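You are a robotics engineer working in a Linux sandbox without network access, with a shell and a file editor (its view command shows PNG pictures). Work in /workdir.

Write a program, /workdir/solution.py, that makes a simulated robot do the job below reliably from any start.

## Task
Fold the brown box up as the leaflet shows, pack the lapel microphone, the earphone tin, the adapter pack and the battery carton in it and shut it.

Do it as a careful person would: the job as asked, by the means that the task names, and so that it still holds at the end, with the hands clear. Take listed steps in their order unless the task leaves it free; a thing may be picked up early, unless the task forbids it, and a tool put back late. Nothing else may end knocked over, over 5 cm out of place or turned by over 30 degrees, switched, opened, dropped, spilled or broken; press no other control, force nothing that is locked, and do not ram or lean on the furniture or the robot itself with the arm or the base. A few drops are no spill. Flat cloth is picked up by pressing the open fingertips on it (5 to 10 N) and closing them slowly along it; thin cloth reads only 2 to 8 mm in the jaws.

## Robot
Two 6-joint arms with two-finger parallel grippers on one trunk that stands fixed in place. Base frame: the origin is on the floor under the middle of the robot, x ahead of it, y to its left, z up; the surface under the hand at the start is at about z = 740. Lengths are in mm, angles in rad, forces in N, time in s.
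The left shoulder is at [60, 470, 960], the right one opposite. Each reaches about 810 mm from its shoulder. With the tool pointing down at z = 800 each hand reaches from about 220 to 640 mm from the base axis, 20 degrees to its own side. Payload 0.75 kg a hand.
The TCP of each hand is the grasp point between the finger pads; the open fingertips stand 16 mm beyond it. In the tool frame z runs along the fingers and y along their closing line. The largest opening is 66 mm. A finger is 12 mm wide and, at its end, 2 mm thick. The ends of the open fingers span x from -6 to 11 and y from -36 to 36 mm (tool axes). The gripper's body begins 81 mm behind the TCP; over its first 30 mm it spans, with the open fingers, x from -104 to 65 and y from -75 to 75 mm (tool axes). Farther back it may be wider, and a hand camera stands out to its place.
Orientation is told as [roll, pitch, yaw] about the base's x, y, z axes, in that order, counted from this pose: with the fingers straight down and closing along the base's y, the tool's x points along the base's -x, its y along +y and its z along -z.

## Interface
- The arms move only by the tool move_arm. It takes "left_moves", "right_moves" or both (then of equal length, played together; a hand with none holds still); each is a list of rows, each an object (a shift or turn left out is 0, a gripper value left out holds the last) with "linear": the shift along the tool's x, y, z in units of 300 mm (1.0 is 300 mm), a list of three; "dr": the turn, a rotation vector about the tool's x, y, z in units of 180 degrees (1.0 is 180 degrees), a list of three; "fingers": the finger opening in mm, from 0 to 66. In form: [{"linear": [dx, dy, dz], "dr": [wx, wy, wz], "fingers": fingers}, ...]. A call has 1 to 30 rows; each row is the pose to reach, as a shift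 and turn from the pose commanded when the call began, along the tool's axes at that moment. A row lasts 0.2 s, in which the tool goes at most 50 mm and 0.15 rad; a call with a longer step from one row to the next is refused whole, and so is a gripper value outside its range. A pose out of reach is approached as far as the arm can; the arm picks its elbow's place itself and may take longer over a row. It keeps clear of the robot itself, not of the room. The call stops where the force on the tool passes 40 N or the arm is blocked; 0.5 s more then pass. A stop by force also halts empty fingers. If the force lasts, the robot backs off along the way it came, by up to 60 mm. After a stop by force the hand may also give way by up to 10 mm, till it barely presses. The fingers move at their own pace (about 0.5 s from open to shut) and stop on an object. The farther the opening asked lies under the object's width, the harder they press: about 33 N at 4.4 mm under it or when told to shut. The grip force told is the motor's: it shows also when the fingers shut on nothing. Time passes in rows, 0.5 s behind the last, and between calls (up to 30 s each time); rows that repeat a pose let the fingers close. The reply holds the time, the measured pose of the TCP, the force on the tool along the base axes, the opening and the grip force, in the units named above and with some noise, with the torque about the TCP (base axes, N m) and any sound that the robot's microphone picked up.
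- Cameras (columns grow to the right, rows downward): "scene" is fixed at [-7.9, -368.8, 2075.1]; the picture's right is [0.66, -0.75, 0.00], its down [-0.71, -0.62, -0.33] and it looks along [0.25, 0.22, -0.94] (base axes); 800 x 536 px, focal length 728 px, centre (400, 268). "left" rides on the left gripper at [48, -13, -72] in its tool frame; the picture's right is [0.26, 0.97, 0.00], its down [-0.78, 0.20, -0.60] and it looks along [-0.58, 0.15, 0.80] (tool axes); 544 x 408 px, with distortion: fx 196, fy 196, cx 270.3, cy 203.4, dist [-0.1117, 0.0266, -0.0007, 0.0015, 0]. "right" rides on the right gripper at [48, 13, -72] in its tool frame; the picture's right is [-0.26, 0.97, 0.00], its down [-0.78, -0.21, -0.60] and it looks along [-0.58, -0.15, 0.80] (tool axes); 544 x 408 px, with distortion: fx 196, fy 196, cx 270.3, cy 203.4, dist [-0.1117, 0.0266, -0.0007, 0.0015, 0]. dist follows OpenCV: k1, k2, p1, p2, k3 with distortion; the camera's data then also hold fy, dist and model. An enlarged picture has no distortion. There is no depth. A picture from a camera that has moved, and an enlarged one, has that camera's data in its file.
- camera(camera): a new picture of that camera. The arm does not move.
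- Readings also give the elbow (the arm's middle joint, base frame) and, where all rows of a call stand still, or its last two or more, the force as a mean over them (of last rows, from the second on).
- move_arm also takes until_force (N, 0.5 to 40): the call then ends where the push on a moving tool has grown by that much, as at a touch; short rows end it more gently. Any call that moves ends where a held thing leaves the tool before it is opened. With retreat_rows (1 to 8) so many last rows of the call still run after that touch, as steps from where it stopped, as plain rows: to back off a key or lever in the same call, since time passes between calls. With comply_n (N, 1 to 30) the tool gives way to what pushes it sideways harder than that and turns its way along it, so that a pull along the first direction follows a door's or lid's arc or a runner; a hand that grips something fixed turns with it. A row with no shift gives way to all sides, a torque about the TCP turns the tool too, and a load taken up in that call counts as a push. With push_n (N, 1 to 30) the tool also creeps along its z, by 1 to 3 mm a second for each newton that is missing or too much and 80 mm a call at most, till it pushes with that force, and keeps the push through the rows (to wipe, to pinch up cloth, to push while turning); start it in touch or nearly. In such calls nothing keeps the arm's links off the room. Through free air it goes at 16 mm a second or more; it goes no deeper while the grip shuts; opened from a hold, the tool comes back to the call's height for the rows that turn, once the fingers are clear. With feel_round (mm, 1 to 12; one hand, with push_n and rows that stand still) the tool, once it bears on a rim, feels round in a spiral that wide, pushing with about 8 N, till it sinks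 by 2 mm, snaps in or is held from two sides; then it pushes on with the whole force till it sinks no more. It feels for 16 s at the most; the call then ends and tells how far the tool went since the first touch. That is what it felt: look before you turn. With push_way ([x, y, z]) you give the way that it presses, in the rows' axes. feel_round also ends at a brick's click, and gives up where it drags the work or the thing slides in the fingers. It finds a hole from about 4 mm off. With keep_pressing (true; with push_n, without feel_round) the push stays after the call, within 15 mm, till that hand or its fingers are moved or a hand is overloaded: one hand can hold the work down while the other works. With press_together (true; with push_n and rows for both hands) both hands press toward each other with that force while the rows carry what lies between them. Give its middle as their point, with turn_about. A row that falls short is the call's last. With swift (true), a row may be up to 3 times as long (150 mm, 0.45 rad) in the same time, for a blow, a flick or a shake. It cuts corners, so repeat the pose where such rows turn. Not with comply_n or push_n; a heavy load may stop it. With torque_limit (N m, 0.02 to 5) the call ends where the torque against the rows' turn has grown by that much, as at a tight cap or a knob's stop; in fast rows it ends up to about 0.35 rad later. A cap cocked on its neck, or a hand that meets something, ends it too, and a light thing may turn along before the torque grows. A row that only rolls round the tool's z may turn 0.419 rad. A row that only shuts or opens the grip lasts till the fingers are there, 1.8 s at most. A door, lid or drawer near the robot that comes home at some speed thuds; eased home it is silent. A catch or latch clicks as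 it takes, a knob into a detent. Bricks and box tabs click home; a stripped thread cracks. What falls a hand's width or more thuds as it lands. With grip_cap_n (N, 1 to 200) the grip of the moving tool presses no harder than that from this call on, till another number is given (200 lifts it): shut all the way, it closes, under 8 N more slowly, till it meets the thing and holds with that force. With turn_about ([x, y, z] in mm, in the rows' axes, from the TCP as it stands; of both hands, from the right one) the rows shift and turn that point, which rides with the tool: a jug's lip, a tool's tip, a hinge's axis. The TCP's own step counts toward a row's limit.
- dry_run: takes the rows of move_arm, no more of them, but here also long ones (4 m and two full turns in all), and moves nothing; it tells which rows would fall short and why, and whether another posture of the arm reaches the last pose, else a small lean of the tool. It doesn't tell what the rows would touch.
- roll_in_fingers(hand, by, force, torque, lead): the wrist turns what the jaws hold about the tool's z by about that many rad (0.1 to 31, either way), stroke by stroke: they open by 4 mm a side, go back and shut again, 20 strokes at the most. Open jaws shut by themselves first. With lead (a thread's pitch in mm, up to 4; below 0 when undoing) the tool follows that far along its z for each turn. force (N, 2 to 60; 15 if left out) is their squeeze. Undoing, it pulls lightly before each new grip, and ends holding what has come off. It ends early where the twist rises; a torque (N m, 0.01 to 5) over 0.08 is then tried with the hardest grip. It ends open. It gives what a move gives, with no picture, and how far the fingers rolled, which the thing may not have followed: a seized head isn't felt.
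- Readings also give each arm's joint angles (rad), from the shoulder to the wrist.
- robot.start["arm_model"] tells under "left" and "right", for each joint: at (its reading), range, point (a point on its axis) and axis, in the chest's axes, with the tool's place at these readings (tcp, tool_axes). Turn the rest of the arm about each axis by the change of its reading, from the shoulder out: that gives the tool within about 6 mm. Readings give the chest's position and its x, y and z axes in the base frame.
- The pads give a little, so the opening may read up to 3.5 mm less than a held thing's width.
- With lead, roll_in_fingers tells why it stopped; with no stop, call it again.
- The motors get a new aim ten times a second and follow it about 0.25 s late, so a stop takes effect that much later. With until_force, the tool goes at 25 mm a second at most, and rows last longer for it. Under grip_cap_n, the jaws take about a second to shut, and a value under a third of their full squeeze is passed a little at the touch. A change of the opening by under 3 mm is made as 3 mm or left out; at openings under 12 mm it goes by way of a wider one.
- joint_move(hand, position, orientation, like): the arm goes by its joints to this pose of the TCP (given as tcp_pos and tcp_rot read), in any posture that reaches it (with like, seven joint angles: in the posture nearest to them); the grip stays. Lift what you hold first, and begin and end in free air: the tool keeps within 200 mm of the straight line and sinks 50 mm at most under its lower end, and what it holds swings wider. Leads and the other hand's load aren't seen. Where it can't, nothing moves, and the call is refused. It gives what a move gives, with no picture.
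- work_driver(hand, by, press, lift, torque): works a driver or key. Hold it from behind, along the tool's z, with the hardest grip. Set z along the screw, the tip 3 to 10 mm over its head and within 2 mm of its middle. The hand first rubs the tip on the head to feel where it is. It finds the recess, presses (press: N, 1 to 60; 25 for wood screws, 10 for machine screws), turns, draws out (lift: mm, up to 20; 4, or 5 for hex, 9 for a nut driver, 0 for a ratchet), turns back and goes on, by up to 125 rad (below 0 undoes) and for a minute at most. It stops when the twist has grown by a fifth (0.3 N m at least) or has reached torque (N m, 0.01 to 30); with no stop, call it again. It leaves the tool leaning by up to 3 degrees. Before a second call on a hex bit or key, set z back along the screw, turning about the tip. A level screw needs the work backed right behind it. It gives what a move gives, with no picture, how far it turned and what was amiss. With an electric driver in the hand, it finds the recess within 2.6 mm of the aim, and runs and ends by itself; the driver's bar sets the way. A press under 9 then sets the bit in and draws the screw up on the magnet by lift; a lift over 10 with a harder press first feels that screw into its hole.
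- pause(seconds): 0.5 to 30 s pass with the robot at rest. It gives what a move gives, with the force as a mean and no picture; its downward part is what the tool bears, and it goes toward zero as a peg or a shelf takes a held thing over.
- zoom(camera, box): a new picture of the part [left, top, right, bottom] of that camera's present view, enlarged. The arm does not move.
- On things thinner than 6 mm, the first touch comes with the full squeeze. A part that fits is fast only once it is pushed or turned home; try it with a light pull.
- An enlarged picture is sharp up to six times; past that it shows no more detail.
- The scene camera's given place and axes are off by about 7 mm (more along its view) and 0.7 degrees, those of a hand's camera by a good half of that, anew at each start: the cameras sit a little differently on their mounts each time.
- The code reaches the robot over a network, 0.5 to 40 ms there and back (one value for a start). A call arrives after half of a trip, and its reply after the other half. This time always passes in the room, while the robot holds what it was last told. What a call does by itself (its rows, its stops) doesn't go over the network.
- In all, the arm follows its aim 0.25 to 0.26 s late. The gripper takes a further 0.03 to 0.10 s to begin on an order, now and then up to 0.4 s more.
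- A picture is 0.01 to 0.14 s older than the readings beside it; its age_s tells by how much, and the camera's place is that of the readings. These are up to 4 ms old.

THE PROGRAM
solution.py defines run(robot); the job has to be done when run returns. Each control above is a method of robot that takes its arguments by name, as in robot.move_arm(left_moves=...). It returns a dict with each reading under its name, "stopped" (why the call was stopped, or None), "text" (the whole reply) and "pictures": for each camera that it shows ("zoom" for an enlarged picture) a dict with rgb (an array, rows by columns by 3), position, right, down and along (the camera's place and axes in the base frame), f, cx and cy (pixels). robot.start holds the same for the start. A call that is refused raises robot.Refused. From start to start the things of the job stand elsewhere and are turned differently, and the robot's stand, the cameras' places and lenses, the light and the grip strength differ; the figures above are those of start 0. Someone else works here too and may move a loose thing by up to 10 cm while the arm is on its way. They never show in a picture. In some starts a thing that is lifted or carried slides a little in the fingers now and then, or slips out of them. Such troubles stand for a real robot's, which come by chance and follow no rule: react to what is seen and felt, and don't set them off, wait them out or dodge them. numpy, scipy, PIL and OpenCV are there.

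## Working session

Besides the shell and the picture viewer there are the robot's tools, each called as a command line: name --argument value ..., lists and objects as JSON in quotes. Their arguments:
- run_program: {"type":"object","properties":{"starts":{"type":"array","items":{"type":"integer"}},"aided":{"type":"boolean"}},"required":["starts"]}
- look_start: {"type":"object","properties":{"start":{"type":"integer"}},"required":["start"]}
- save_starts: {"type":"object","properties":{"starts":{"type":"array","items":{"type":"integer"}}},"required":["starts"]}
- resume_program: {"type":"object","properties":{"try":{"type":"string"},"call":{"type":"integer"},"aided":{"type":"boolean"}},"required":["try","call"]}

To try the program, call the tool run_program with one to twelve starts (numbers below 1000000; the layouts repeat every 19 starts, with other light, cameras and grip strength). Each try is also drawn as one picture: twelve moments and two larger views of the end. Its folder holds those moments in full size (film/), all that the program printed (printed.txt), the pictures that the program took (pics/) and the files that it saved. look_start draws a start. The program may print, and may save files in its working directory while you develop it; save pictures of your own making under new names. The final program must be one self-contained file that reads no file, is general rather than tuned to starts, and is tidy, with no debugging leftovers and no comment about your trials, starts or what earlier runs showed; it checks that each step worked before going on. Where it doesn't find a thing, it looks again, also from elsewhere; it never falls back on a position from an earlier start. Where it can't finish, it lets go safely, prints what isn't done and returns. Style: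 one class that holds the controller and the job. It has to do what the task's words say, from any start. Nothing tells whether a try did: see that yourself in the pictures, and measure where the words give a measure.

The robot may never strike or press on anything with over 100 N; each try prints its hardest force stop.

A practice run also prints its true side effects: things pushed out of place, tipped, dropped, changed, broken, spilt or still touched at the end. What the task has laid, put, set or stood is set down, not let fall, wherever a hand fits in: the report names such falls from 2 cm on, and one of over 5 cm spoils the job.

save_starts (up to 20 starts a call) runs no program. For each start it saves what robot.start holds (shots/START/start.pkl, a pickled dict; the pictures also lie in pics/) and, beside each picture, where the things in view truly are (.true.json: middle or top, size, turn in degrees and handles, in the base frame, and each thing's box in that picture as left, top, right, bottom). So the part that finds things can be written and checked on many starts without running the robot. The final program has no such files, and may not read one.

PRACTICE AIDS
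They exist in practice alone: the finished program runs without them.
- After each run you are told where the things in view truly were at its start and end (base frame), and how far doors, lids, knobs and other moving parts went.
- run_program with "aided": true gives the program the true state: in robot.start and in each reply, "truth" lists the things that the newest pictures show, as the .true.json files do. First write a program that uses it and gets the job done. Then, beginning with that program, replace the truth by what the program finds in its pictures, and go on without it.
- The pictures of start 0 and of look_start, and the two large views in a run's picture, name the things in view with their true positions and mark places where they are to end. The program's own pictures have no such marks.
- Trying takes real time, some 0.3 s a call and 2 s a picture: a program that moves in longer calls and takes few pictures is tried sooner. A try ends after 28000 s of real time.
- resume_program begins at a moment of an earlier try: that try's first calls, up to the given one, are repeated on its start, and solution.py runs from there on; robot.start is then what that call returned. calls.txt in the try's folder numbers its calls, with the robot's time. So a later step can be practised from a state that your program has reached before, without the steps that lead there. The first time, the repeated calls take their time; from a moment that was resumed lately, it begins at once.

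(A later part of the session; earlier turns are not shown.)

run_program --starts '[340,341,342,343,344,345,346,347,348,349,350,351]' --aided true

```text
start 340: the program ran to its end; ended at 1340 s after 742 calls; force stops 0; side effects: none; picture: runs/117_start340/film.png
truly, at the start (base frame, mm): brown box middle [439.0, 42.0, 741.0], turned -3.0 degrees; lapel microphone middle [587.0, -248.0, 754.0], turned -80.0 degrees; brown box inside top [439.0, 44.0, 743.0], turned -3.0 degrees; earphone tin middle [507.0, -257.0, 754.0], turned -83.0 degrees; adapter pack middle [432.0, -266.0, 754.0], turned -86.0 degrees; battery carton middle [366.0, -273.0, 753.0], turned -79.0 degrees; goods tray middle [480.0, -260.0, 745.0], turned -83.0 degrees; brown box left side middle [318.0, 49.0, 741.0], turned to 0.0 degrees (shut 90.0, open 0.0); brown box left front ear middle [312.0, -69.0, 741.0], turned to -0.0 degrees (shut 90.0, open 0.0); brown box left back ear middle [324.0, 164.0, 741.0], turned to 0.0 degrees (shut 90.0, open 0.0); brown box inner wall middle [430.0, -129.0, 741.0], turned to 0.0 degrees (shut 90.0, open 0.0); brown box front wall middle [433.0, -74.0, 741.0], turned to -0.0 degrees (shut 90.0, open 0.0); brown box wall top middle [431.0, -102.0, 741.0], turned to -0.0 degrees (shut 90.0, open 0.0); brown box back wall middle [445.0, 158.0, 741.0], turned to -0.0 degrees (shut 90.0, open 0.0); brown box right front ear middle [553.0, -81.0, 741.0], turned to -0.0 degrees (shut 90.0, open 0.0); brown box left lid wing middle [339.0, 278.0, 741.0], turned to 0.0 degrees (shut 90.0, open 0.0)
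truly, at the end (base frame, mm): brown box middle [431.0, -54.0, 741.0], turned 2.0 degrees; brown box inside top [431.0, -52.0, 743.0], turned 2.0 degrees; goods tray middle [480.0, -260.0, 745.0], turned -83.0 degrees
truly, parts that move: brown box left side turns from 90 (shut) to 0 (open) degrees: 0 at the start, 0 to 158.6 on the way, 89.3 at the end; brown box left front ear turns from 90 (shut) to 0 (open) degrees: -0 at the start, -70.9 to 142.8 on the way, 89.6 at the end; brown box left back ear turns from 90 (shut) to 0 (open) degrees: 0 at the start, -70.9 to 145.5 on the way, 89.4 at the end; brown box inner wall turns from 90 (shut) to 0 (open) degrees: 0 at the start, -0.3 to 109.1 on the way, 96.9 at the end; brown box front wall turns from 90 (shut) to 0 (open) degrees: -0 at the start, -0.3 to 90.6 on the way, 89.5 at the end; brown box wall top turns from 90 (shut) to 0 (open) degrees: -0 at the start, -0 to 98.4 on the way, 82.2 at the end; brown box back wall turns from 90 (shut) to 0 (open) degrees: -0 at the start, -0.4 to 90.5 on the way, 87.5 at the end; brown box right front ear turns from 90 (shut) to 0 (open) degrees: -0 at the start, -72.2 to 143 on the way, 89.6 at the end

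start 341: the program ran to its end; ended at 1318 s after 728 calls; force stops 0; side effects: none; picture: runs/117_start341/film.png
truly, at the start (base frame, mm): brown box middle [449.0, 56.0, 741.0], turned -4.0 degrees; lapel microphone middle [535.0, -300.0, 754.0], turned -100.0 degrees; brown box inside top [449.0, 58.0, 743.0], turned -4.0 degrees; earphone tin middle [456.0, -282.0, 754.0], turned -103.0 degrees; adapter pack middle [383.0, -265.0, 754.0], turned -106.0 degrees; battery carton middle [318.0, -250.0, 753.0], turned -99.0 degrees; goods tray middle [430.0, -276.0, 745.0], turned -103.0 degrees; brown box left side middle [328.0, 64.0, 741.0], turned to 0.0 degrees (shut 90.0, open 0.0); brown box left front ear middle [321.0, -53.0, 741.0], turned to -0.0 degrees (shut 90.0, open 0.0); brown box left back ear middle [336.0, 179.0, 741.0], turned to 0.0 degrees (shut 90.0, open 0.0); brown box inner wall middle [438.0, -115.0, 741.0], turned to 0.0 degrees (shut 90.0, open 0.0); brown box wall top middle [440.0, -88.0, 741.0], turned to -0.0 degrees (shut 90.0, open 0.0); brown box front wall middle [442.0, -60.0, 741.0], turned to -0.0 degrees (shut 90.0, open 0.0); brown box back wall middle [457.0, 172.0, 741.0], turned to -0.0 degrees (shut 90.0, open 0.0); brown box left lid wing middle [353.0, 293.0, 741.0], turned to 0.0 degrees (shut 90.0, open 0.0); brown box right front ear middle [563.0, -69.0, 741.0], turned to -0.0 degrees (shut 90.0, open 0.0)
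truly, at the end (base frame, mm): brown box middle [430.0, -56.0, 741.0], turned -1.0 degrees; brown box inside top [430.0, -54.0, 743.0], turned -1.0 degrees; goods tray middle [430.0, -276.0, 745.0], turned -103.0 degrees
truly, parts that move: brown box left side turns from 90 (shut) to 0 (open) degrees: 0 at the start, 0 to 156.3 on the way, 89.4 at the end; brown box left front ear turns from 90 (shut) to 0 (open) degrees: -0 at the start, -63.4 to 146 on the way, 89.6 at the end; brown box left back ear turns from 90 (shut) to 0 (open) degrees: 0 at the start, -63.4 to 145.8 on the way, 89.4 at the end; brown box inner wall turns from 90 (shut) to 0 (open) degrees: 0 at the start, -0.3 to 101.3 on the way, 96.8 at the end; brown box wall top turns from 90 (shut) to 0 (open) degrees: -0 at the start, -0 to 98.3 on the way, 82.3 at the end; brown box front wall turns from 90 (shut) to 0 (open) degrees: -0 at the start, -0.3 to 90.7 on the way, 89.5 at the end; brown box back wall turns from 90 (shut) to 0 (open) degrees: -0 at the start, -0.1 to 90.5 on the way, 87.5 at the end; brown box left lid wing turns from 90 (shut) to 0 (open) degrees: 0 at the start, 0 to 150.3 on the way, 89.3 at the end

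start 342: the program ran to its end; ended at 1371 s after 766 calls; force stops 0; side effects: none; picture: runs/117_start342/film.png
truly, at the start (base frame, mm): brown box middle [398.0, -14.0, 741.0], turned 16.0 degrees; lapel microphone middle [486.0, -363.0, 754.0], turned -101.0 degrees; brown box inside top [397.0, -12.0, 743.0], turned 16.0 degrees; earphone tin middle [408.0, -343.0, 754.0], turned -104.0 degrees; adapter pack middle [335.0, -324.0, 754.0], turned -107.0 degrees; battery carton middle [270.0, -308.0, 753.0], turned -100.0 degrees; brown box left side middle [281.0, -47.0, 741.0], turned to 0.0 degrees (shut 90.0, open 0.0); brown box left back ear middle [250.0, 65.0, 741.0], turned to 0.0 degrees (shut 90.0, open 0.0); brown box left front ear middle [313.0, -160.0, 741.0], turned to -0.0 degrees (shut 90.0, open 0.0); goods tray middle [381.0, -336.0, 745.0], turned -104.0 degrees; brown box back wall middle [366.0, 98.0, 741.0], turned to -0.0 degrees (shut 90.0, open 0.0); brown box front wall middle [429.0, -126.0, 741.0], turned to -0.0 degrees (shut 90.0, open 0.0); brown box wall top middle [437.0, -153.0, 741.0], turned to -0.0 degrees (shut 90.0, open 0.0); brown box inner wall middle [444.0, -179.0, 741.0], turned to 0.0 degrees (shut 90.0, open 0.0); brown box left lid wing middle [228.0, 178.0, 741.0], turned to 0.0 degrees (shut 90.0, open 0.0); brown box right side middle [514.0, 19.0, 741.0], turned to 0.0 degrees (shut 90.0, open 0.0)
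truly, at the end (base frame, mm): brown box middle [426.0, -54.0, 741.0], turned 3.0 degrees; lapel microphone middle [462.0, -80.0, 753.0], turned -87.0 degrees; brown box inside top [426.0, -52.0, 743.0], turned 3.0 degrees; goods tray middle [381.0, -336.0, 745.0], turned -104.0 degrees
truly, parts that move: brown box left side turns from 90 (shut) to 0 (open) degrees: 0 at the start, 0 to 154.1 on the way, 90.6 at the end; brown box left back ear turns from 90 (shut) to 0 (open) degrees: 0 at the start, -56.4 to 147.5 on the way, 89.5 at the end; brown box left front ear turns from 90 (shut) to 0 (open) degrees: -0 at the start, -56.4 to 144.3 on the way, 89.6 at the end; brown box back wall turns from 90 (shut) to 0 (open) degrees: -0 at the start, -0.5 to 90.5 on the way, 87.5 at the end; brown box front wall turns from 90 (shut) to 0 (open) degrees: -0 at the start, -0.2 to 91.1 on the way, 89.5 at the end; brown box wall top turns from 90 (shut) to 0 (open) degrees: -0 at the start, -0 to 98.2 on the way, 82.1 at the end; brown box inner wall turns from 90 (shut) to 0 (open) degrees: 0 at the start, -0.3 to 99.7 on the way, 97 at the end; brown box left lid wing turns from 90 (shut) to 0 (open) degrees: 0 at the start, 0 to 149.7 on the way, 88.9 at the end

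start 343: the program ran to its end; ended at 1349 s after 764 calls; force stops 0; side effects: none; picture: runs/117_start343/film.png
truly, at the start (base frame, mm): brown box middle [440.0, 44.0, 741.0], turned -10.0 degrees; lapel microphone middle [540.0, -281.0, 754.0], turned -82.0 degrees; brown box inside top [440.0, 45.0, 743.0], turned -10.0 degrees; earphone tin middle [459.0, -288.0, 754.0], turned -85.0 degrees; adapter pack middle [384.0, -295.0, 754.0], turned -88.0 degrees; battery carton middle [318.0, -302.0, 753.0], turned -81.0 degrees; brown box left front ear middle [301.0, -52.0, 741.0], turned to -0.0 degrees (shut 90.0, open 0.0); brown box left side middle [321.0, 64.0, 741.0], turned to 0.0 degrees (shut 90.0, open 0.0); brown box front wall middle [420.0, -71.0, 741.0], turned to -0.0 degrees (shut 90.0, open 0.0); brown box wall top middle [416.0, -99.0, 741.0], turned to -0.0 degrees (shut 90.0, open 0.0); brown box left back ear middle [340.0, 178.0, 741.0], turned to 0.0 degrees (shut 90.0, open 0.0); brown box inner wall middle [411.0, -126.0, 741.0], turned to 0.0 degrees (shut 90.0, open 0.0); goods tray middle [432.0, -291.0, 745.0], turned -85.0 degrees; brown box back wall middle [460.0, 158.0, 741.0], turned to -0.0 degrees (shut 90.0, open 0.0); brown box right front ear middle [539.0, -93.0, 741.0], turned to -0.0 degrees (shut 90.0, open 0.0); brown box right side middle [559.0, 23.0, 741.0], turned to 0.0 degrees (shut 90.0, open 0.0)
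truly, at the end (base frame, mm): brown box middle [430.0, -60.0, 741.0], turned -1.0 degrees; brown box inside top [430.0, -59.0, 743.0], turned -1.0 degrees; goods tray middle [432.0, -291.0, 745.0], turned -85.0 degrees
truly, parts that move: brown box left front ear turns from 90 (shut) to 0 (open) degrees: -0 at the start, -61.9 to 142.6 on the way, 89.6 at the end; brown box left side turns from 90 (shut) to 0 (open) degrees: 0 at the start, 0 to 155.7 on the way, 89.3 at the end; brown box front wall turns from 90 (shut) to 0 (open) degrees: -0 at the start, -0.3 to 90.6 on the way, 89.5 at the end; brown box wall top turns from 90 (shut) to 0 (open) degrees: -0 at the start, -0 to 98.4 on the way, 81.7 at the end; brown box left back ear turns from 90 (shut) to 0 (open) degrees: 0 at the start, -61.9 to 147.3 on the way, 89.4 at the end; brown box inner wall turns from 90 (shut) to 0 (open) degrees: 0 at the start, -0.3 to 99.9 on the way, 97.4 at the end; brown box back wall turns from 90 (shut) to 0 (open) degrees: -0 at the start, -0 to 90.5 on the way, 87.5 at the end; brown box right front ear turns from 90 (shut) to 0 (open) degrees: -0 at the start, -69.6 to 144.9 on the way, 89.6 at the end

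start 344: the program ran to its end; ended at 1405 s after 784 calls; force stops 0; side effects: none; picture: runs/117_start344/film.png
truly, at the start (base frame, mm): brown box middle [436.0, 49.0, 741.0], turned 1.0 degrees; lapel microphone middle [528.0, -280.0, 754.0], turned -84.0 degrees; brown box inside top [436.0, 51.0, 743.0], turned 1.0 degrees; earphone tin middle [447.0, -283.0, 754.0], turned -87.0 degrees; adapter pack middle [372.0, -287.0, 754.0], turned -90.0 degrees; battery carton middle [305.0, -290.0, 753.0], turned -83.0 degrees; brown box left side middle [314.0, 47.0, 741.0], turned to 0.0 degrees (shut 90.0, open 0.0); brown box left front ear middle [317.0, -71.0, 741.0], turned to -0.0 degrees (shut 90.0, open 0.0); brown box left back ear middle [312.0, 163.0, 741.0], turned to 0.0 degrees (shut 90.0, open 0.0); brown box front wall middle [438.0, -67.0, 741.0], turned to -0.0 degrees (shut 90.0, open 0.0); goods tray middle [420.0, -285.0, 745.0], turned -87.0 degrees; brown box wall top middle [439.0, -95.0, 741.0], turned to -0.0 degrees (shut 90.0, open 0.0); brown box back wall middle [433.0, 166.0, 741.0], turned to -0.0 degrees (shut 90.0, open 0.0); brown box inner wall middle [439.0, -122.0, 741.0], turned to 0.0 degrees (shut 90.0, open 0.0); brown box left lid wing middle [320.0, 278.0, 741.0], turned to 0.0 degrees (shut 90.0, open 0.0); brown box right side middle [557.0, 52.0, 741.0], turned to 0.0 degrees (shut 90.0, open 0.0)
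truly, at the end (base frame, mm): brown box middle [433.0, -55.0, 741.0], turned 1.0 degrees; brown box inside top [433.0, -53.0, 743.0], turned 1.0 degrees; goods tray middle [420.0, -285.0, 745.0], turned -87.0 degrees
truly, parts that move: brown box left side turns from 90 (shut) to 0 (open) degrees: 0 at the start, 0 to 153.4 on the way, 89.7 at the end; brown box left front ear turns from 90 (shut) to 0 (open) degrees: -0 at the start, -54 to 145 on the way, 89.6 at the end; brown box left back ear turns from 90 (shut) to 0 (open) degrees: 0 at the start, -53.9 to 149.9 on the way, 89.4 at the end; brown box front wall turns from 90 (shut) to 0 (open) degrees: -0 at the start, -0.2 to 90.6 on the way, 89.5 at the end; brown box wall top turns from 90 (shut) to 0 (open) degrees: -0 at the start, -0 to 97.5 on the way, 80.8 at the end; brown box back wall turns from 90 (shut) to 0 (open) degrees: -0 at the start, -0 to 90.5 on the way, 87.5 at the end; brown box inner wall turns from 90 (shut) to 0 (open) degrees: 0 at the start, -0.2 to 100.7 on the way, 98.2 at the end; brown box left lid wing turns from 90 (shut) to 0 (open) degrees: 0 at the start, 0 to 150.8 on the way, 89.6 at the end

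start 345: the program ran to its end; ended at 1295 s after 720 calls; force stops 0; side effects: none; picture: runs/117_start345/film.png
truly, at the start (base frame, mm): brown box middle [486.0, 36.0, 741.0], turned -11.0 degrees; lapel microphone middle [630.0, -289.0, 754.0], turned -85.0 degrees; brown box inside top [487.0, 38.0, 743.0], turned -11.0 degrees; earphone tin middle [549.0, -292.0, 754.0], turned -88.0 degrees; adapter pack middle [474.0, -295.0, 754.0], turned -91.0 degrees; battery carton middle [407.0, -298.0, 753.0], turned -84.0 degrees; goods tray middle [522.0, -293.0, 745.0], turned -88.0 degrees; brown box inner wall middle [454.0, -133.0, 741.0], turned to 0.0 degrees (shut 90.0, open 0.0); brown box left side middle [368.0, 59.0, 741.0], turned to 0.0 degrees (shut 90.0, open 0.0); brown box wall top middle [459.0, -106.0, 741.0], turned to -0.0 degrees (shut 90.0, open 0.0); brown box left front ear middle [345.0, -56.0, 741.0], turned to -0.0 degrees (shut 90.0, open 0.0); brown box front wall middle [464.0, -78.0, 741.0], turned to -0.0 degrees (shut 90.0, open 0.0); brown box left back ear middle [390.0, 173.0, 741.0], turned to 0.0 degrees (shut 90.0, open 0.0); brown box right front ear middle [583.0, -103.0, 741.0], turned to -0.0 degrees (shut 90.0, open 0.0); brown box back wall middle [509.0, 150.0, 741.0], turned to -0.0 degrees (shut 90.0, open 0.0); brown box left lid wing middle [421.0, 283.0, 741.0], turned to 0.0 degrees (shut 90.0, open 0.0)
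truly, at the end (base frame, mm): brown box middle [428.0, -58.0, 741.0], turned -1.0 degrees; goods tray middle [522.0, -293.0, 745.0], turned -88.0 degrees
truly, parts that move: brown box inner wall turns from 90 (shut) to 0 (open) degrees: 0 at the start, -0.4 to 99.8 on the way, 97.9 at the end; brown box left side turns from 90 (shut) to 0 (open) degrees: 0 at the start, 0 to 157.6 on the way, 89.5 at the end; brown box wall top turns from 90 (shut) to 0 (open) degrees: -0 at the start, -0 to 98.3 on the way, 81.1 at the end; brown box left front ear turns from 90 (shut) to 0 (open) degrees: -0 at the start, -68.4 to 140.2 on the way, 89.6 at the end; brown box front wall turns from 90 (shut) to 0 (open) degrees: -0 at the start, -0.3 to 90.6 on the way, 89.5 at the end; brown box left back ear turns from 90 (shut) to 0 (open) degrees: 0 at the start, -68.4 to 146.9 on the way, 89.4 at the end; brown box right front ear turns from 90 (shut) to 0 (open) degrees: -0 at the start, -69.7 to 147.4 on the way, 89.6 at the end; brown box back wall turns from 90 (shut) to 0 (open) degrees: -0 at the start, -0 to 90.5 on the way, 87.5 at the end

start 346: the program ran to its end; ended at 1301 s after 732 calls; force stops 0; side effects: none; picture: runs/117_start346/film.png
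truly, at the start (base frame, mm): brown box middle [445.0, 37.0, 741.0], turned -2.0 degrees; lapel microphone middle [551.0, -291.0, 754.0], turned -91.0 degrees; brown box inside top [445.0, 38.0, 743.0], turned -2.0 degrees; earphone tin middle [470.0, -286.0, 754.0], turned -94.0 degrees; adapter pack middle [396.0, -281.0, 754.0], turned -97.0 degrees; battery carton middle [329.0, -276.0, 753.0], turned -90.0 degrees; brown box left side middle [324.0, 40.0, 741.0], turned to 0.0 degrees (shut 90.0, open 0.0); goods tray middle [444.0, -284.0, 745.0], turned -94.0 degrees; brown box left back ear middle [328.0, 156.0, 741.0], turned to 0.0 degrees (shut 90.0, open 0.0); brown box left front ear middle [321.0, -77.0, 741.0], turned to -0.0 degrees (shut 90.0, open 0.0); brown box back wall middle [449.0, 153.0, 741.0], turned to -0.0 degrees (shut 90.0, open 0.0); brown box front wall middle [442.0, -80.0, 741.0], turned to -0.0 degrees (shut 90.0, open 0.0); brown box inner wall middle [440.0, -135.0, 741.0], turned to 0.0 degrees (shut 90.0, open 0.0); brown box wall top middle [441.0, -107.0, 741.0], turned to -0.0 degrees (shut 90.0, open 0.0); brown box left lid wing middle [341.0, 271.0, 741.0], turned to 0.0 degrees (shut 90.0, open 0.0); brown box lid middle [452.0, 264.0, 741.0], turned to 0.0 degrees (shut 90.0, open 0.0)
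truly, at the end (base frame, mm): brown box middle [425.0, -45.0, 741.0], turned 1.0 degrees; brown box inside top [425.0, -43.0, 743.0], turned 1.0 degrees; goods tray middle [444.0, -284.0, 745.0], turned -94.0 degrees
truly, parts that move: brown box left side turns from 90 (shut) to 0 (open) degrees: 0 at the start, 0 to 158.6 on the way, 90.2 at the end; brown box left back ear turns from 90 (shut) to 0 (open) degrees: 0 at the start, -71 to 147.2 on the way, 89.4 at the end; brown box left front ear turns from 90 (shut) to 0 (open) degrees: -0 at the start, -71 to 143.9 on the way, 89.6 at the end; brown box back wall turns from 90 (shut) to 0 (open) degrees: -0 at the start, -0 to 90.5 on the way, 87.5 at the end; brown box front wall turns from 90 (shut) to 0 (open) degrees: -0 at the start, -0.2 to 90.6 on the way, 89.5 at the end; brown box inner wall turns from 90 (shut) to 0 (open) degrees: 0 at the start, -0.3 to 108.7 on the way, 98.5 at the end; brown box wall top turns from 90 (shut) to 0 (open) degrees: -0 at the start, -0 to 98.1 on the way, 80.5 at the end; brown box left lid wing turns from 90 (shut) to 0 (open) degrees: 0 at the start, 0 to 152.2 on the way, 90.5 at the end

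start 347: the program ran to its end; ended at 1294 s after 730 calls; force stops 0; side effects: none; picture: runs/117_start347/film.png
truly, at the start (base frame, mm): brown box middle [454.0, 42.0, 741.0], turned 6.0 degrees; lapel microphone middle [523.0, -265.0, 754.0], turned -86.0 degrees; brown box inside top [453.0, 44.0, 743.0], turned 6.0 degrees; earphone tin middle [442.0, -267.0, 754.0], turned -89.0 degrees; adapter pack middle [367.0, -269.0, 754.0], turned -92.0 degrees; battery carton middle [300.0, -270.0, 753.0], turned -85.0 degrees; goods tray middle [415.0, -268.0, 745.0], turned -89.0 degrees; brown box left side middle [333.0, 29.0, 741.0], turned to 0.0 degrees (shut 90.0, open 0.0); brown box left front ear middle [346.0, -88.0, 741.0], turned to -0.0 degrees (shut 90.0, open 0.0); brown box left back ear middle [321.0, 144.0, 741.0], turned to 0.0 degrees (shut 90.0, open 0.0); brown box inner wall middle [472.0, -129.0, 741.0], turned to 0.0 degrees (shut 90.0, open 0.0); brown box front wall middle [466.0, -74.0, 741.0], turned to -0.0 degrees (shut 90.0, open 0.0); brown box wall top middle [469.0, -101.0, 741.0], turned to -0.0 degrees (shut 90.0, open 0.0); brown box back wall middle [441.0, 157.0, 741.0], turned to -0.0 degrees (shut 90.0, open 0.0); brown box left lid wing middle [318.0, 259.0, 741.0], turned to 0.0 degrees (shut 90.0, open 0.0); brown box right front ear middle [587.0, -62.0, 741.0], turned to -0.0 degrees (shut 90.0, open 0.0)
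truly, at the end (base frame, mm): brown box middle [425.0, -53.0, 741.0], turned 1.0 degrees; brown box inside top [425.0, -51.0, 743.0], turned 1.0 degrees; goods tray middle [415.0, -268.0, 745.0], turned -89.0 degrees
truly, parts that move: brown box left side turns from 90 (shut) to 0 (open) degrees: 0 at the start, 0 to 156.7 on the way, 89.9 at the end; brown box left front ear turns from 90 (shut) to 0 (open) degrees: -0 at the start, -65.1 to 146.7 on the way, 89.6 at the end; brown box left back ear turns from 90 (shut) to 0 (open) degrees: 0 at the start, -65 to 147.5 on the way, 89.4 at the end; brown box inner wall turns from 90 (shut) to 0 (open) degrees: 0 at the start, -0.2 to 109.7 on the way, 99.3 at the end; brown box front wall turns from 90 (shut) to 0 (open) degrees: -0 at the start, -0.3 to 90.6 on the way, 89.5 at the end; brown box wall top turns from 90 (shut) to 0 (open) degrees: -0 at the start, -0 to 98.2 on the way, 79.7 at the end; brown box back wall turns from 90 (shut) to 0 (open) degrees: -0 at the start, -0 to 90.5 on the way, 87.5 at the end; brown box left lid wing turns from 90 (shut) to 0 (open) degrees: 0 at the start, 0 to 151.9 on the way, 90.2 at the end

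start 348: the program ran to its end; ended at 1246 s after 693 calls; force stops 0; side effects: none; picture: runs/117_start348/film.png
truly, at the start (base frame, mm): brown box middle [469.0, -11.0, 741.0], turned -10.0 degrees; lapel microphone middle [556.0, -283.0, 754.0], turned -93.0 degrees; brown box inside top [469.0, -9.0, 743.0], turned -10.0 degrees; earphone tin middle [476.0, -273.0, 754.0], turned -96.0 degrees; adapter pack middle [401.0, -265.0, 754.0], turned -99.0 degrees; battery carton middle [335.0, -257.0, 753.0], turned -92.0 degrees; brown box left side middle [349.0, 11.0, 741.0], turned to 0.0 degrees (shut 90.0, open 0.0); brown box left back ear middle [370.0, 124.0, 741.0], turned to 0.0 degrees (shut 90.0, open 0.0); brown box left front ear middle [329.0, -105.0, 741.0], turned to -0.0 degrees (shut 90.0, open 0.0); brown box back wall middle [489.0, 104.0, 741.0], turned to -0.0 degrees (shut 90.0, open 0.0); goods tray middle [449.0, -270.0, 745.0], turned -96.0 degrees; brown box front wall middle [448.0, -125.0, 741.0], turned to -0.0 degrees (shut 90.0, open 0.0); brown box left lid wing middle [400.0, 236.0, 741.0], turned to 0.0 degrees (shut 90.0, open 0.0); brown box inner wall middle [438.0, -180.0, 741.0], turned to 0.0 degrees (shut 90.0, open 0.0); brown box wall top middle [443.0, -153.0, 741.0], turned to -0.0 degrees (shut 90.0, open 0.0); brown box lid middle [509.0, 213.0, 741.0], turned to 0.0 degrees (shut 90.0, open 0.0)
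truly, at the end (base frame, mm): brown box middle [436.0, -50.0, 741.0], turned 1.0 degrees; lapel microphone middle [471.0, -74.0, 753.0], turned -88.0 degrees; brown box inside top [436.0, -48.0, 743.0], turned 1.0 degrees; goods tray middle [449.0, -270.0, 745.0], turned -96.0 degrees
truly, parts that move: brown box left side turns from 90 (shut) to 0 (open) degrees: 0 at the start, 0 to 151.2 on the way, 89.2 at the end; brown box left back ear turns from 90 (shut) to 0 (open) degrees: 0 at the start, -46.6 to 144.4 on the way, 89.4 at the end; brown box left front ear turns from 90 (shut) to 0 (open) degrees: -0 at the start, -46.7 to 145.6 on the way, 89.6 at the end; brown box back wall turns from 90 (shut) to 0 (open) degrees: -0 at the start, -0 to 90.5 on the way, 87.5 at the end; brown box front wall turns from 90 (shut) to 0 (open) degrees: -0 at the start, -0.3 to 90.6 on the way, 89.5 at the end; brown box left lid wing turns from 90 (shut) to 0 (open) degrees: 0 at the start, 0 to 150.7 on the way, 89.6 at the end; brown box inner wall turns from 90 (shut) to 0 (open) degrees: 0 at the start, -0.2 to 109.5 on the way, 97.8 at the end; brown box wall top turns from 90 (shut) to 0 (open) degrees: -0 at the start, -0 to 98 on the way, 81.3 at the end

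start 349: the program ran to its end; ended at 1516 s after 867 calls; force stops 0; side effects: none; picture: runs/117_start349/film.png
truly, at the start (base frame, mm): brown box middle [424.0, 43.0, 741.0], turned 14.0 degrees; lapel microphone middle [542.0, -299.0, 754.0], turned -96.0 degrees; brown box inside top [423.0, 45.0, 743.0], turned 14.0 degrees; earphone tin middle [462.0, -286.0, 754.0], turned -99.0 degrees; adapter pack middle [388.0, -274.0, 754.0], turned -102.0 degrees; battery carton middle [322.0, -263.0, 753.0], turned -95.0 degrees; brown box left side middle [306.0, 15.0, 741.0], turned to 0.0 degrees (shut 90.0, open 0.0); brown box left back ear middle [279.0, 127.0, 741.0], turned to 0.0 degrees (shut 90.0, open 0.0); goods tray middle [435.0, -282.0, 745.0], turned -99.0 degrees; brown box left front ear middle [334.0, -99.0, 741.0], turned to -0.0 degrees (shut 90.0, open 0.0); brown box back wall middle [396.0, 156.0, 741.0], turned to -0.0 degrees (shut 90.0, open 0.0); brown box front wall middle [451.0, -70.0, 741.0], turned to -0.0 degrees (shut 90.0, open 0.0); brown box left lid wing middle [261.0, 241.0, 741.0], turned to 0.0 degrees (shut 90.0, open 0.0); brown box wall top middle [458.0, -97.0, 741.0], turned to -0.0 degrees (shut 90.0, open 0.0); brown box inner wall middle [464.0, -123.0, 741.0], turned to 0.0 degrees (shut 90.0, open 0.0); brown box lid middle [370.0, 264.0, 741.0], turned to 0.0 degrees (shut 90.0, open 0.0)
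truly, at the end (base frame, mm): brown box middle [437.0, -51.0, 741.0], turned -1.0 degrees; lapel microphone middle [470.0, -77.0, 753.0], turned -91.0 degrees; brown box inside top [437.0, -49.0, 743.0], turned -1.0 degrees; goods tray middle [435.0, -282.0, 745.0], turned -99.0 degrees
truly, parts that move: brown box left side turns from 90 (shut) to 0 (open) degrees: 0 at the start, 0 to 157.6 on the way, 89 at the end; brown box left back ear turns from 90 (shut) to 0 (open) degrees: 0 at the start, -67.8 to 145 on the way, 89.5 at the end; brown box left front ear turns from 90 (shut) to 0 (open) degrees: -0 at the start, -67.9 to 148.1 on the way, 89.6 at the end; brown box back wall turns from 90 (shut) to 0 (open) degrees: -0 at the start, -0.9 to 90.5 on the way, 87.5 at the end; brown box front wall turns from 90 (shut) to 0 (open) degrees: -0 at the start, -0.3 to 90.8 on the way, 89.5 at the end; brown box left lid wing turns from 90 (shut) to 0 (open) degrees: 0 at the start, 0 to 152.5 on the way, 90.6 at the end; brown box wall top turns from 90 (shut) to 0 (open) degrees: -0 at the start, -0.1 to 98.3 on the way, 82.4 at the end; brown box inner wall turns from 90 (shut) to 0 (open) degrees: 0 at the start, -0.2 to 101.6 on the way, 96.7 at the end

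start 350: the program ran to its end; ended at 1361 s after 754 calls; force stops 0; side effects: none; picture: runs/117_start350/film.png
truly, at the start (base frame, mm): brown box middle [461.0, 8.0, 741.0], turned -3.0 degrees; lapel microphone middle [584.0, -334.0, 754.0], turned -99.0 degrees; brown box inside top [461.0, 10.0, 743.0], turned -3.0 degrees; earphone tin middle [505.0, -317.0, 754.0], turned -102.0 degrees; adapter pack middle [431.0, -301.0, 754.0], turned -105.0 degrees; battery carton middle [366.0, -287.0, 753.0], turned -98.0 degrees; goods tray middle [478.0, -311.0, 745.0], turned -102.0 degrees; brown box left side middle [340.0, 15.0, 741.0], turned to 0.0 degrees (shut 90.0, open 0.0); brown box left front ear middle [334.0, -103.0, 741.0], turned to -0.0 degrees (shut 90.0, open 0.0); brown box left back ear middle [346.0, 130.0, 741.0], turned to 0.0 degrees (shut 90.0, open 0.0); brown box inner wall middle [452.0, -163.0, 741.0], turned to 0.0 degrees (shut 90.0, open 0.0); brown box wall top middle [453.0, -136.0, 741.0], turned to -0.0 degrees (shut 90.0, open 0.0); brown box front wall middle [455.0, -108.0, 741.0], turned to -0.0 degrees (shut 90.0, open 0.0); brown box back wall middle [467.0, 125.0, 741.0], turned to -0.0 degrees (shut 90.0, open 0.0); brown box left lid wing middle [362.0, 244.0, 741.0], turned to 0.0 degrees (shut 90.0, open 0.0); brown box right front ear middle [575.0, -115.0, 741.0], turned to -0.0 degrees (shut 90.0, open 0.0)
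truly, at the end (base frame, mm): brown box middle [424.0, -48.0, 741.0], turned 1.0 degrees; brown box inside top [424.0, -46.0, 743.0], turned 1.0 degrees; goods tray middle [478.0, -311.0, 745.0], turned -102.0 degrees
truly, parts that move: brown box left side turns from 90 (shut) to 0 (open) degrees: 0 at the start, 0 to 155.7 on the way, 89.6 at the end; brown box left front ear turns from 90 (shut) to 0 (open) degrees: -0 at the start, -61.7 to 142.3 on the way, 89.6 at the end; brown box left back ear turns from 90 (shut) to 0 (open) degrees: 0 at the start, -61.7 to 148 on the way, 89.4 at the end; brown box inner wall turns from 90 (shut) to 0 (open) degrees: 0 at the start, -0.2 to 100.9 on the way, 96.6 at the end; brown box wall top turns from 90 (shut) to 0 (open) degrees: -0 at the start, -0 to 98 on the way, 82.5 at the end; brown box front wall turns from 90 (shut) to 0 (open) degrees: -0 at the start, -0.2 to 90.6 on the way, 89.5 at the end; brown box back wall turns from 90 (shut) to 0 (open) degrees: -0 at the start, -0.7 to 90.5 on the way, 87.6 at the end; brown box left lid wing turns from 90 (shut) to 0 (open) degrees: 0 at the start, 0 to 152.3 on the way, 90.5 at the end

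start 351: the program ran to its end; ended at 1390 s after 787 calls; force stops 1, the hardest at 40 N; side effects: none; picture: runs/117_start351/film.png
truly, at the start (base frame, mm): brown box middle [476.0, 38.0, 741.0], turned 6.0 degrees; lapel microphone middle [539.0, -254.0, 754.0], turned -83.0 degrees; brown box inside top [476.0, 40.0, 743.0], turned 6.0 degrees; earphone tin middle [458.0, -260.0, 754.0], turned -86.0 degrees; adapter pack middle [383.0, -266.0, 754.0], turned -89.0 degrees; battery carton middle [317.0, -271.0, 753.0], turned -82.0 degrees; goods tray middle [431.0, -262.0, 745.0], turned -86.0 degrees; brown box left front ear middle [368.0, -91.0, 741.0], turned to -0.0 degrees (shut 90.0, open 0.0); brown box inner wall middle [494.0, -132.0, 741.0], turned to 0.0 degrees (shut 90.0, open 0.0); brown box left side middle [355.0, 25.0, 741.0], turned to 0.0 degrees (shut 90.0, open 0.0); brown box wall top middle [491.0, -105.0, 741.0], turned to -0.0 degrees (shut 90.0, open 0.0); brown box front wall middle [488.0, -77.0, 741.0], turned to -0.0 degrees (shut 90.0, open 0.0); brown box left back ear middle [343.0, 140.0, 741.0], turned to 0.0 degrees (shut 90.0, open 0.0); brown box back wall middle [463.0, 154.0, 741.0], turned to -0.0 degrees (shut 90.0, open 0.0); brown box left lid wing middle [341.0, 256.0, 741.0], turned to 0.0 degrees (shut 90.0, open 0.0); brown box right front ear middle [609.0, -65.0, 741.0], turned to -0.0 degrees (shut 90.0, open 0.0)
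truly, at the end (base frame, mm): brown box middle [433.0, -54.0, 741.0], turned 3.0 degrees; lapel microphone middle [467.0, -81.0, 753.0], turned -87.0 degrees; brown box inside top [433.0, -52.0, 743.0], turned 3.0 degrees; goods tray middle [431.0, -262.0, 745.0], turned -86.0 degrees
truly, parts that move: brown box left front ear turns from 90 (shut) to 0 (open) degrees: -0 at the start, -38.6 to 147.2 on the way, 89.6 at the end; brown box inner wall turns from 90 (shut) to 0 (open) degrees: 0 at the start, -0.3 to 108.9 on the way, 97.8 at the end; brown box left side turns from 90 (shut) to 0 (open) degrees: 0 at the start, 0 to 149.2 on the way, 89.6 at the end; brown box wall top turns from 90 (shut) to 0 (open) degrees: -0 at the start, -0 to 98.3 on the way, 81.3 at the end; brown box front wall turns from 90 (shut) to 0 (open) degrees: -0 at the start, -0.3 to 91.1 on the way, 89.5 at the end; brown box left back ear turns from 90 (shut) to 0 (open) degrees: 0 at the start, -38.6 to 145.5 on the way, 89.4 at the end; brown box back wall turns from 90 (shut) to 0 (open) degrees: -0 at the start, -0.5 to 90.5 on the way, 87.6 at the end; brown box left lid wing turns from 90 (shut) to 0 (open) degrees: 0 at the start, 0 to 153.1 on the way, 90.9 at the end
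```

```bash
cd /workdir && ./outs.sh 12 b && python3 tmp/shutstat.py 117 v | cut -c1-220
```

```text
== runs/117_start340
    hidden left [0. 0.]
    hidden right [0. 0. 0. 0.]
    cal rms 0.63  box [435.78  42.04 740.  ] -3.22
  slide 34 -> 435 88 0.7  misfit 0.02
  prise_side_near_14 56 -> 437 90 0.8 {near side: 14} misfit 0.02
     find 618 earphone tin hand 0.03 [  70. -202.] 13 (TRUE, [66.0, -207.0, 14.0], 0)
     find 622 earphone tin hand 0.04 [  70. -203.] 110 (TRUE, [66.0, -207.0, 14.0], 0)
  shut 690 -> 428 -53 1.8 {back wall: 88, lid: 94, flap: 87} TRUE {near wing: 89}
    The box is folded, packed and shut.
  steps 27 slides 2
== runs/117_start341
    hidden left [0.   0.02]
    hidden right [0. 0. 0. 0.]
    cal rms 0.62  box [447.57  61.13 740.  ] -3.41
  fold_wing_far 492 -> 430 -47 -0.6 {far wing: 90} TRUE {xy: [-1.0, 3.0]}
  shut 677 -> 428 -49 -0.7 {back wall: 89, lid: 96, flap: 87} 
    The box is folded, packed and shut.
  steps 27 slides 2
== runs/117_start342
    hidden left [0. 0.]
    hidden right [0. 0. 0. 0.]
    cal rms 0.69  box [403.03 -11.64 740.  ] 16.03
     find 680 adapter pack hand 1.54 [-47. -30.] 4 (TRUE, [-33.0, -29.0, 13.0], 0)
      study adapter pack 0.79 0.71 [[1.0, -0.01, 0.0, -33.64], [0.01, 1.0, 0.0, -28.26], [0.0, 0.0, 1.0, 13.5]]
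     find 714 battery carton hand 1.72 [-47.  46.] 1 (TRUE, [-35.0, 46.0, 12.0], 0)
      study battery carton 1.03 0.92 [[1.0, -0.03, 0.0, -34.77], [0.03, 1.0, 0.0, 47.02], [0.0, 0.0, 1.0, 12.5]]
  shut 716 -> 431 -51 3.1 {back wall: 87, lid: 97, flap: 87} TRUE {near wing: 89}
    The box is folded, packed and shut.
  steps 27 slides 2
== runs/117_start343
    hidden left [0. 0.]
    hidden right [0. 0. 0. 0.]
    cal rms 0.62  box [443.38  45.26 740.  ] -9.26
    Backing off: the battery carton has been moved
  fetch_battery_carton 684 -> 435 -54 -0.8  
  shut 712 -> 435 -58 -1.0 {back wall: 87, lid: 97, flap: 87} 
    The box is folded, packed and shut.
  steps 28 slides 2
== runs/117_start344
    hidden left [0. 0.]
    hidden right [0. 0. 0. 0.]
    cal rms 1.04  box [432.32  50.55 740.  ] 1.41
  shut 731 -> 429 -51 1.3 {back wall: 87, lid: 98, flap: 87} 
    The box is folded, packed and shut.
  steps 29 slides 3
== runs/117_start345
    hidden left [0. 0.]
    hidden right [0. 0. 0. 0.]
    cal rms 0.81  box [487.54  36.71 740.  ] -10.62
     find 579 lapel microphone hand 0.55 [ 200. -237.] 5 (TRUE, [204.0, -232.0, 14.0], 0)
     find 587 lapel microphone hand 0.11 [ 200. -235.] 5 (TRUE, [204.0, -232.0, 14.0], 0)
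     find 604 earphone tin hand 0.13 [ 120. -240.] 20 (TRUE, [123.0, -235.0, 14.0], 0)
     find 608 earphone tin hand 0.39 [ 119. -239.] 9 (TRUE, [123.0, -235.0, 14.0], 0)
  shut 668 -> 429 -57 -0.5 {back wall: 89, lid: 95, flap: 87} 
    The box is folded, packed and shut.
  steps 26 slides 1
== runs/117_start346
    hidden left [0. 0.]
    hidden right [0. 0. 0. 0.]
    cal rms 0.58  box [449.47  29.67 740.  ] -2.15
     find 591 earphone tin hand 1.28 [  53. -484.] 157 (TRUE, [100.0, -247.0, 14.0], 0)
    Backing off: the jaws have missed the earphone tin
  fetch_earphone_tin 604 -> 431 -51 1.1  
  shut 678 -> 429 -51 1.1 {back wall: 88, lid: 90, flap: 87} TRUE {lid: 94}
    The box is folded, packed and shut.
  steps 27 slides 2
== runs/117_start347
    hidden left [0. 0.]
    hidden right [0. 0. 0. 0.]
    cal rms 0.51  box [455.54  40.9  740.  ] 6.32
    Backing off: the adapter pack has been moved
  fetch_adapter_pack 625 -> 429 -50 0.9  
  shut 677 -> 427 -53 1.1 {back wall: 87, lid: 98, flap: 87} 
    The box is folded, packed and shut.
  steps 27 slides 2
== runs/117_start348
    hidden left [0. 0.]
    hidden right [0. 0. 0. 0.]
    cal rms 0.78  box [466.23 -11.42 740.  ] -10.51
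  fold_wing_far 462 -> 432 -48 1.1 {near back ear: 89, far back ear: 91, far wing: 90} TRUE {xy: [1.0, 3.0]}
  shut 644 -> 433 -50 0.8 {back wall: 87, lid: 98, flap: 87} 
    The box is folded, packed and shut.
  steps 25 slides 1
== runs/117_start349
    hidden left [0. 0.]
    hidden right [0. 0. 0. 0.]
    cal rms 0.75  box [420.42  41.   740.  ] 13.5
  fold_side_near 212 -> 445 92 -0.8 {near side: 93, near front ear: -39, near back ear: -38} 
      study adapter pack 0.4 0.3 [[-1.0, -0.0, 0.0, -36.01], [0.0, -1.0, 0.0, -28.96], [0.0, 0.0, 1.0, 13.5]]
    Backing off: the battery carton has been moved
  fetch_battery_carton 761 -> 433 -52 -0.9  
     find 781 battery carton scene 1.82 [-37.  49.] -10
     find 783 battery carton hand 1.83 [-39.  48.] 179
      study battery carton 1.04 0.88 [[-1.0, 0.01, 0.0, -36.88], [-0.01, -1.0, 0.0, 47.28], [0.0, 0.0, 1.0, 12.5]]
     find 793 adapter pack scene 1.24 [-44. -29.] 5 (TRUE, [-36.0, -29.0, 13.0], 0)
      study adapter pack 0.57 0.43 [[-1.0, 0.0, 0.0, -37.09], [-0.0, -1.0, 0.0, -28.68], [0.0, 0.0, 1.0, 13.5]]
     find 803 battery carton scene 1.96 [-51.  41.] 19 (TRUE, [-36.0, 47.0, 12.0], 0)
      study battery carton 0.66 0.5 [[-1.0, 0.01, 0.0, -36.3], [-0.01, -1.0, 0.0, 47.34], [0.0, 0.0, 1.0, 12.5]]
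  shut 812 -> 433 -52 -0.9 {back wall: 88, lid: 97, flap: 87} TRUE {near back ear: 90}
    The box is folded, packed and shut.
  steps 31 slides 4
== runs/117_start350
    hidden left [0. 0.]
    hidden right [0. 0. 0. 0.]
    cal rms 0.86  box [466.59   3.25 740.  ] -3.43
  shut 697 -> 429 -52 0.2 {back wall: 87, lid: 97, flap: 87} 
    The box is folded, packed and shut.
  steps 27 slides 2
== runs/117_start351
    hidden left [0. 0.]
    hidden right [0. 0. 0. 0.]
    cal rms 1.23  box [475.36  35.93 740.  ] 5.52
    [slide] STOP 53 stopped in row 2 (right hand): the force on the tool
   -> 438 87 0.6  misfit 0.10
  fold_side_far 232 -> 436 91 0.5 {far side: 91, far front ear: -26, far back ear: -25} 
  shut 734 -> 431 -55 2.6 {back wall: 87, lid: 97, flap: 87} TRUE {far back ear: 89}
    The box is folded, packed and shut.
  steps 28 slides 2
117_start340 -72.0 [0, 0, -1, 0, 0, 0, -2] 0 -4 -2
117_start341 -68.5 [-1, 0, 1, 0, 0, -1, -1] 0 -3 -2
117_start342 -70.0 [1, 1, 0, -1, 0, -1, 0] 1 -2 -3
117_start343 -80.9 [1, 2, -1, 0, 1, -2, 0] 1 -1 -5
117_start344 -70.3 [0, 2, 0, 0, 0, -1, -1] 1 -1 -3
117_start345 -71.9 [1, 1, 0, 0, 0, 0, -1] 0 -1 -3
117_start346 -74.5 [2, 0, 0, 0, 0, 1, -1] 0 -2 -1
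117_start347 -71.1 [1, 1, 0, 0, 0, 0, -1] 1 -2 -4
117_start348 -73.2 [0, 0, 0, 0, 0, -1, 0] 0 -1 -1
117_start349 -77.3 [1, 1, -1, 0, -1, -1, 0] 0 -1 -1
117_start350 -71.4 [1, 1, 0, 0, -1, 0, -2] 1 -2 -2
117_start351 -68.9 [1, 0, 1, 0, 0, -1, -1] 1  1 -3
12 edge y at touchdown [-80.9 -78.9 -73.5 -71.6 -70.2 -68.5] max ez [1. 2. 2.] slips 6
```

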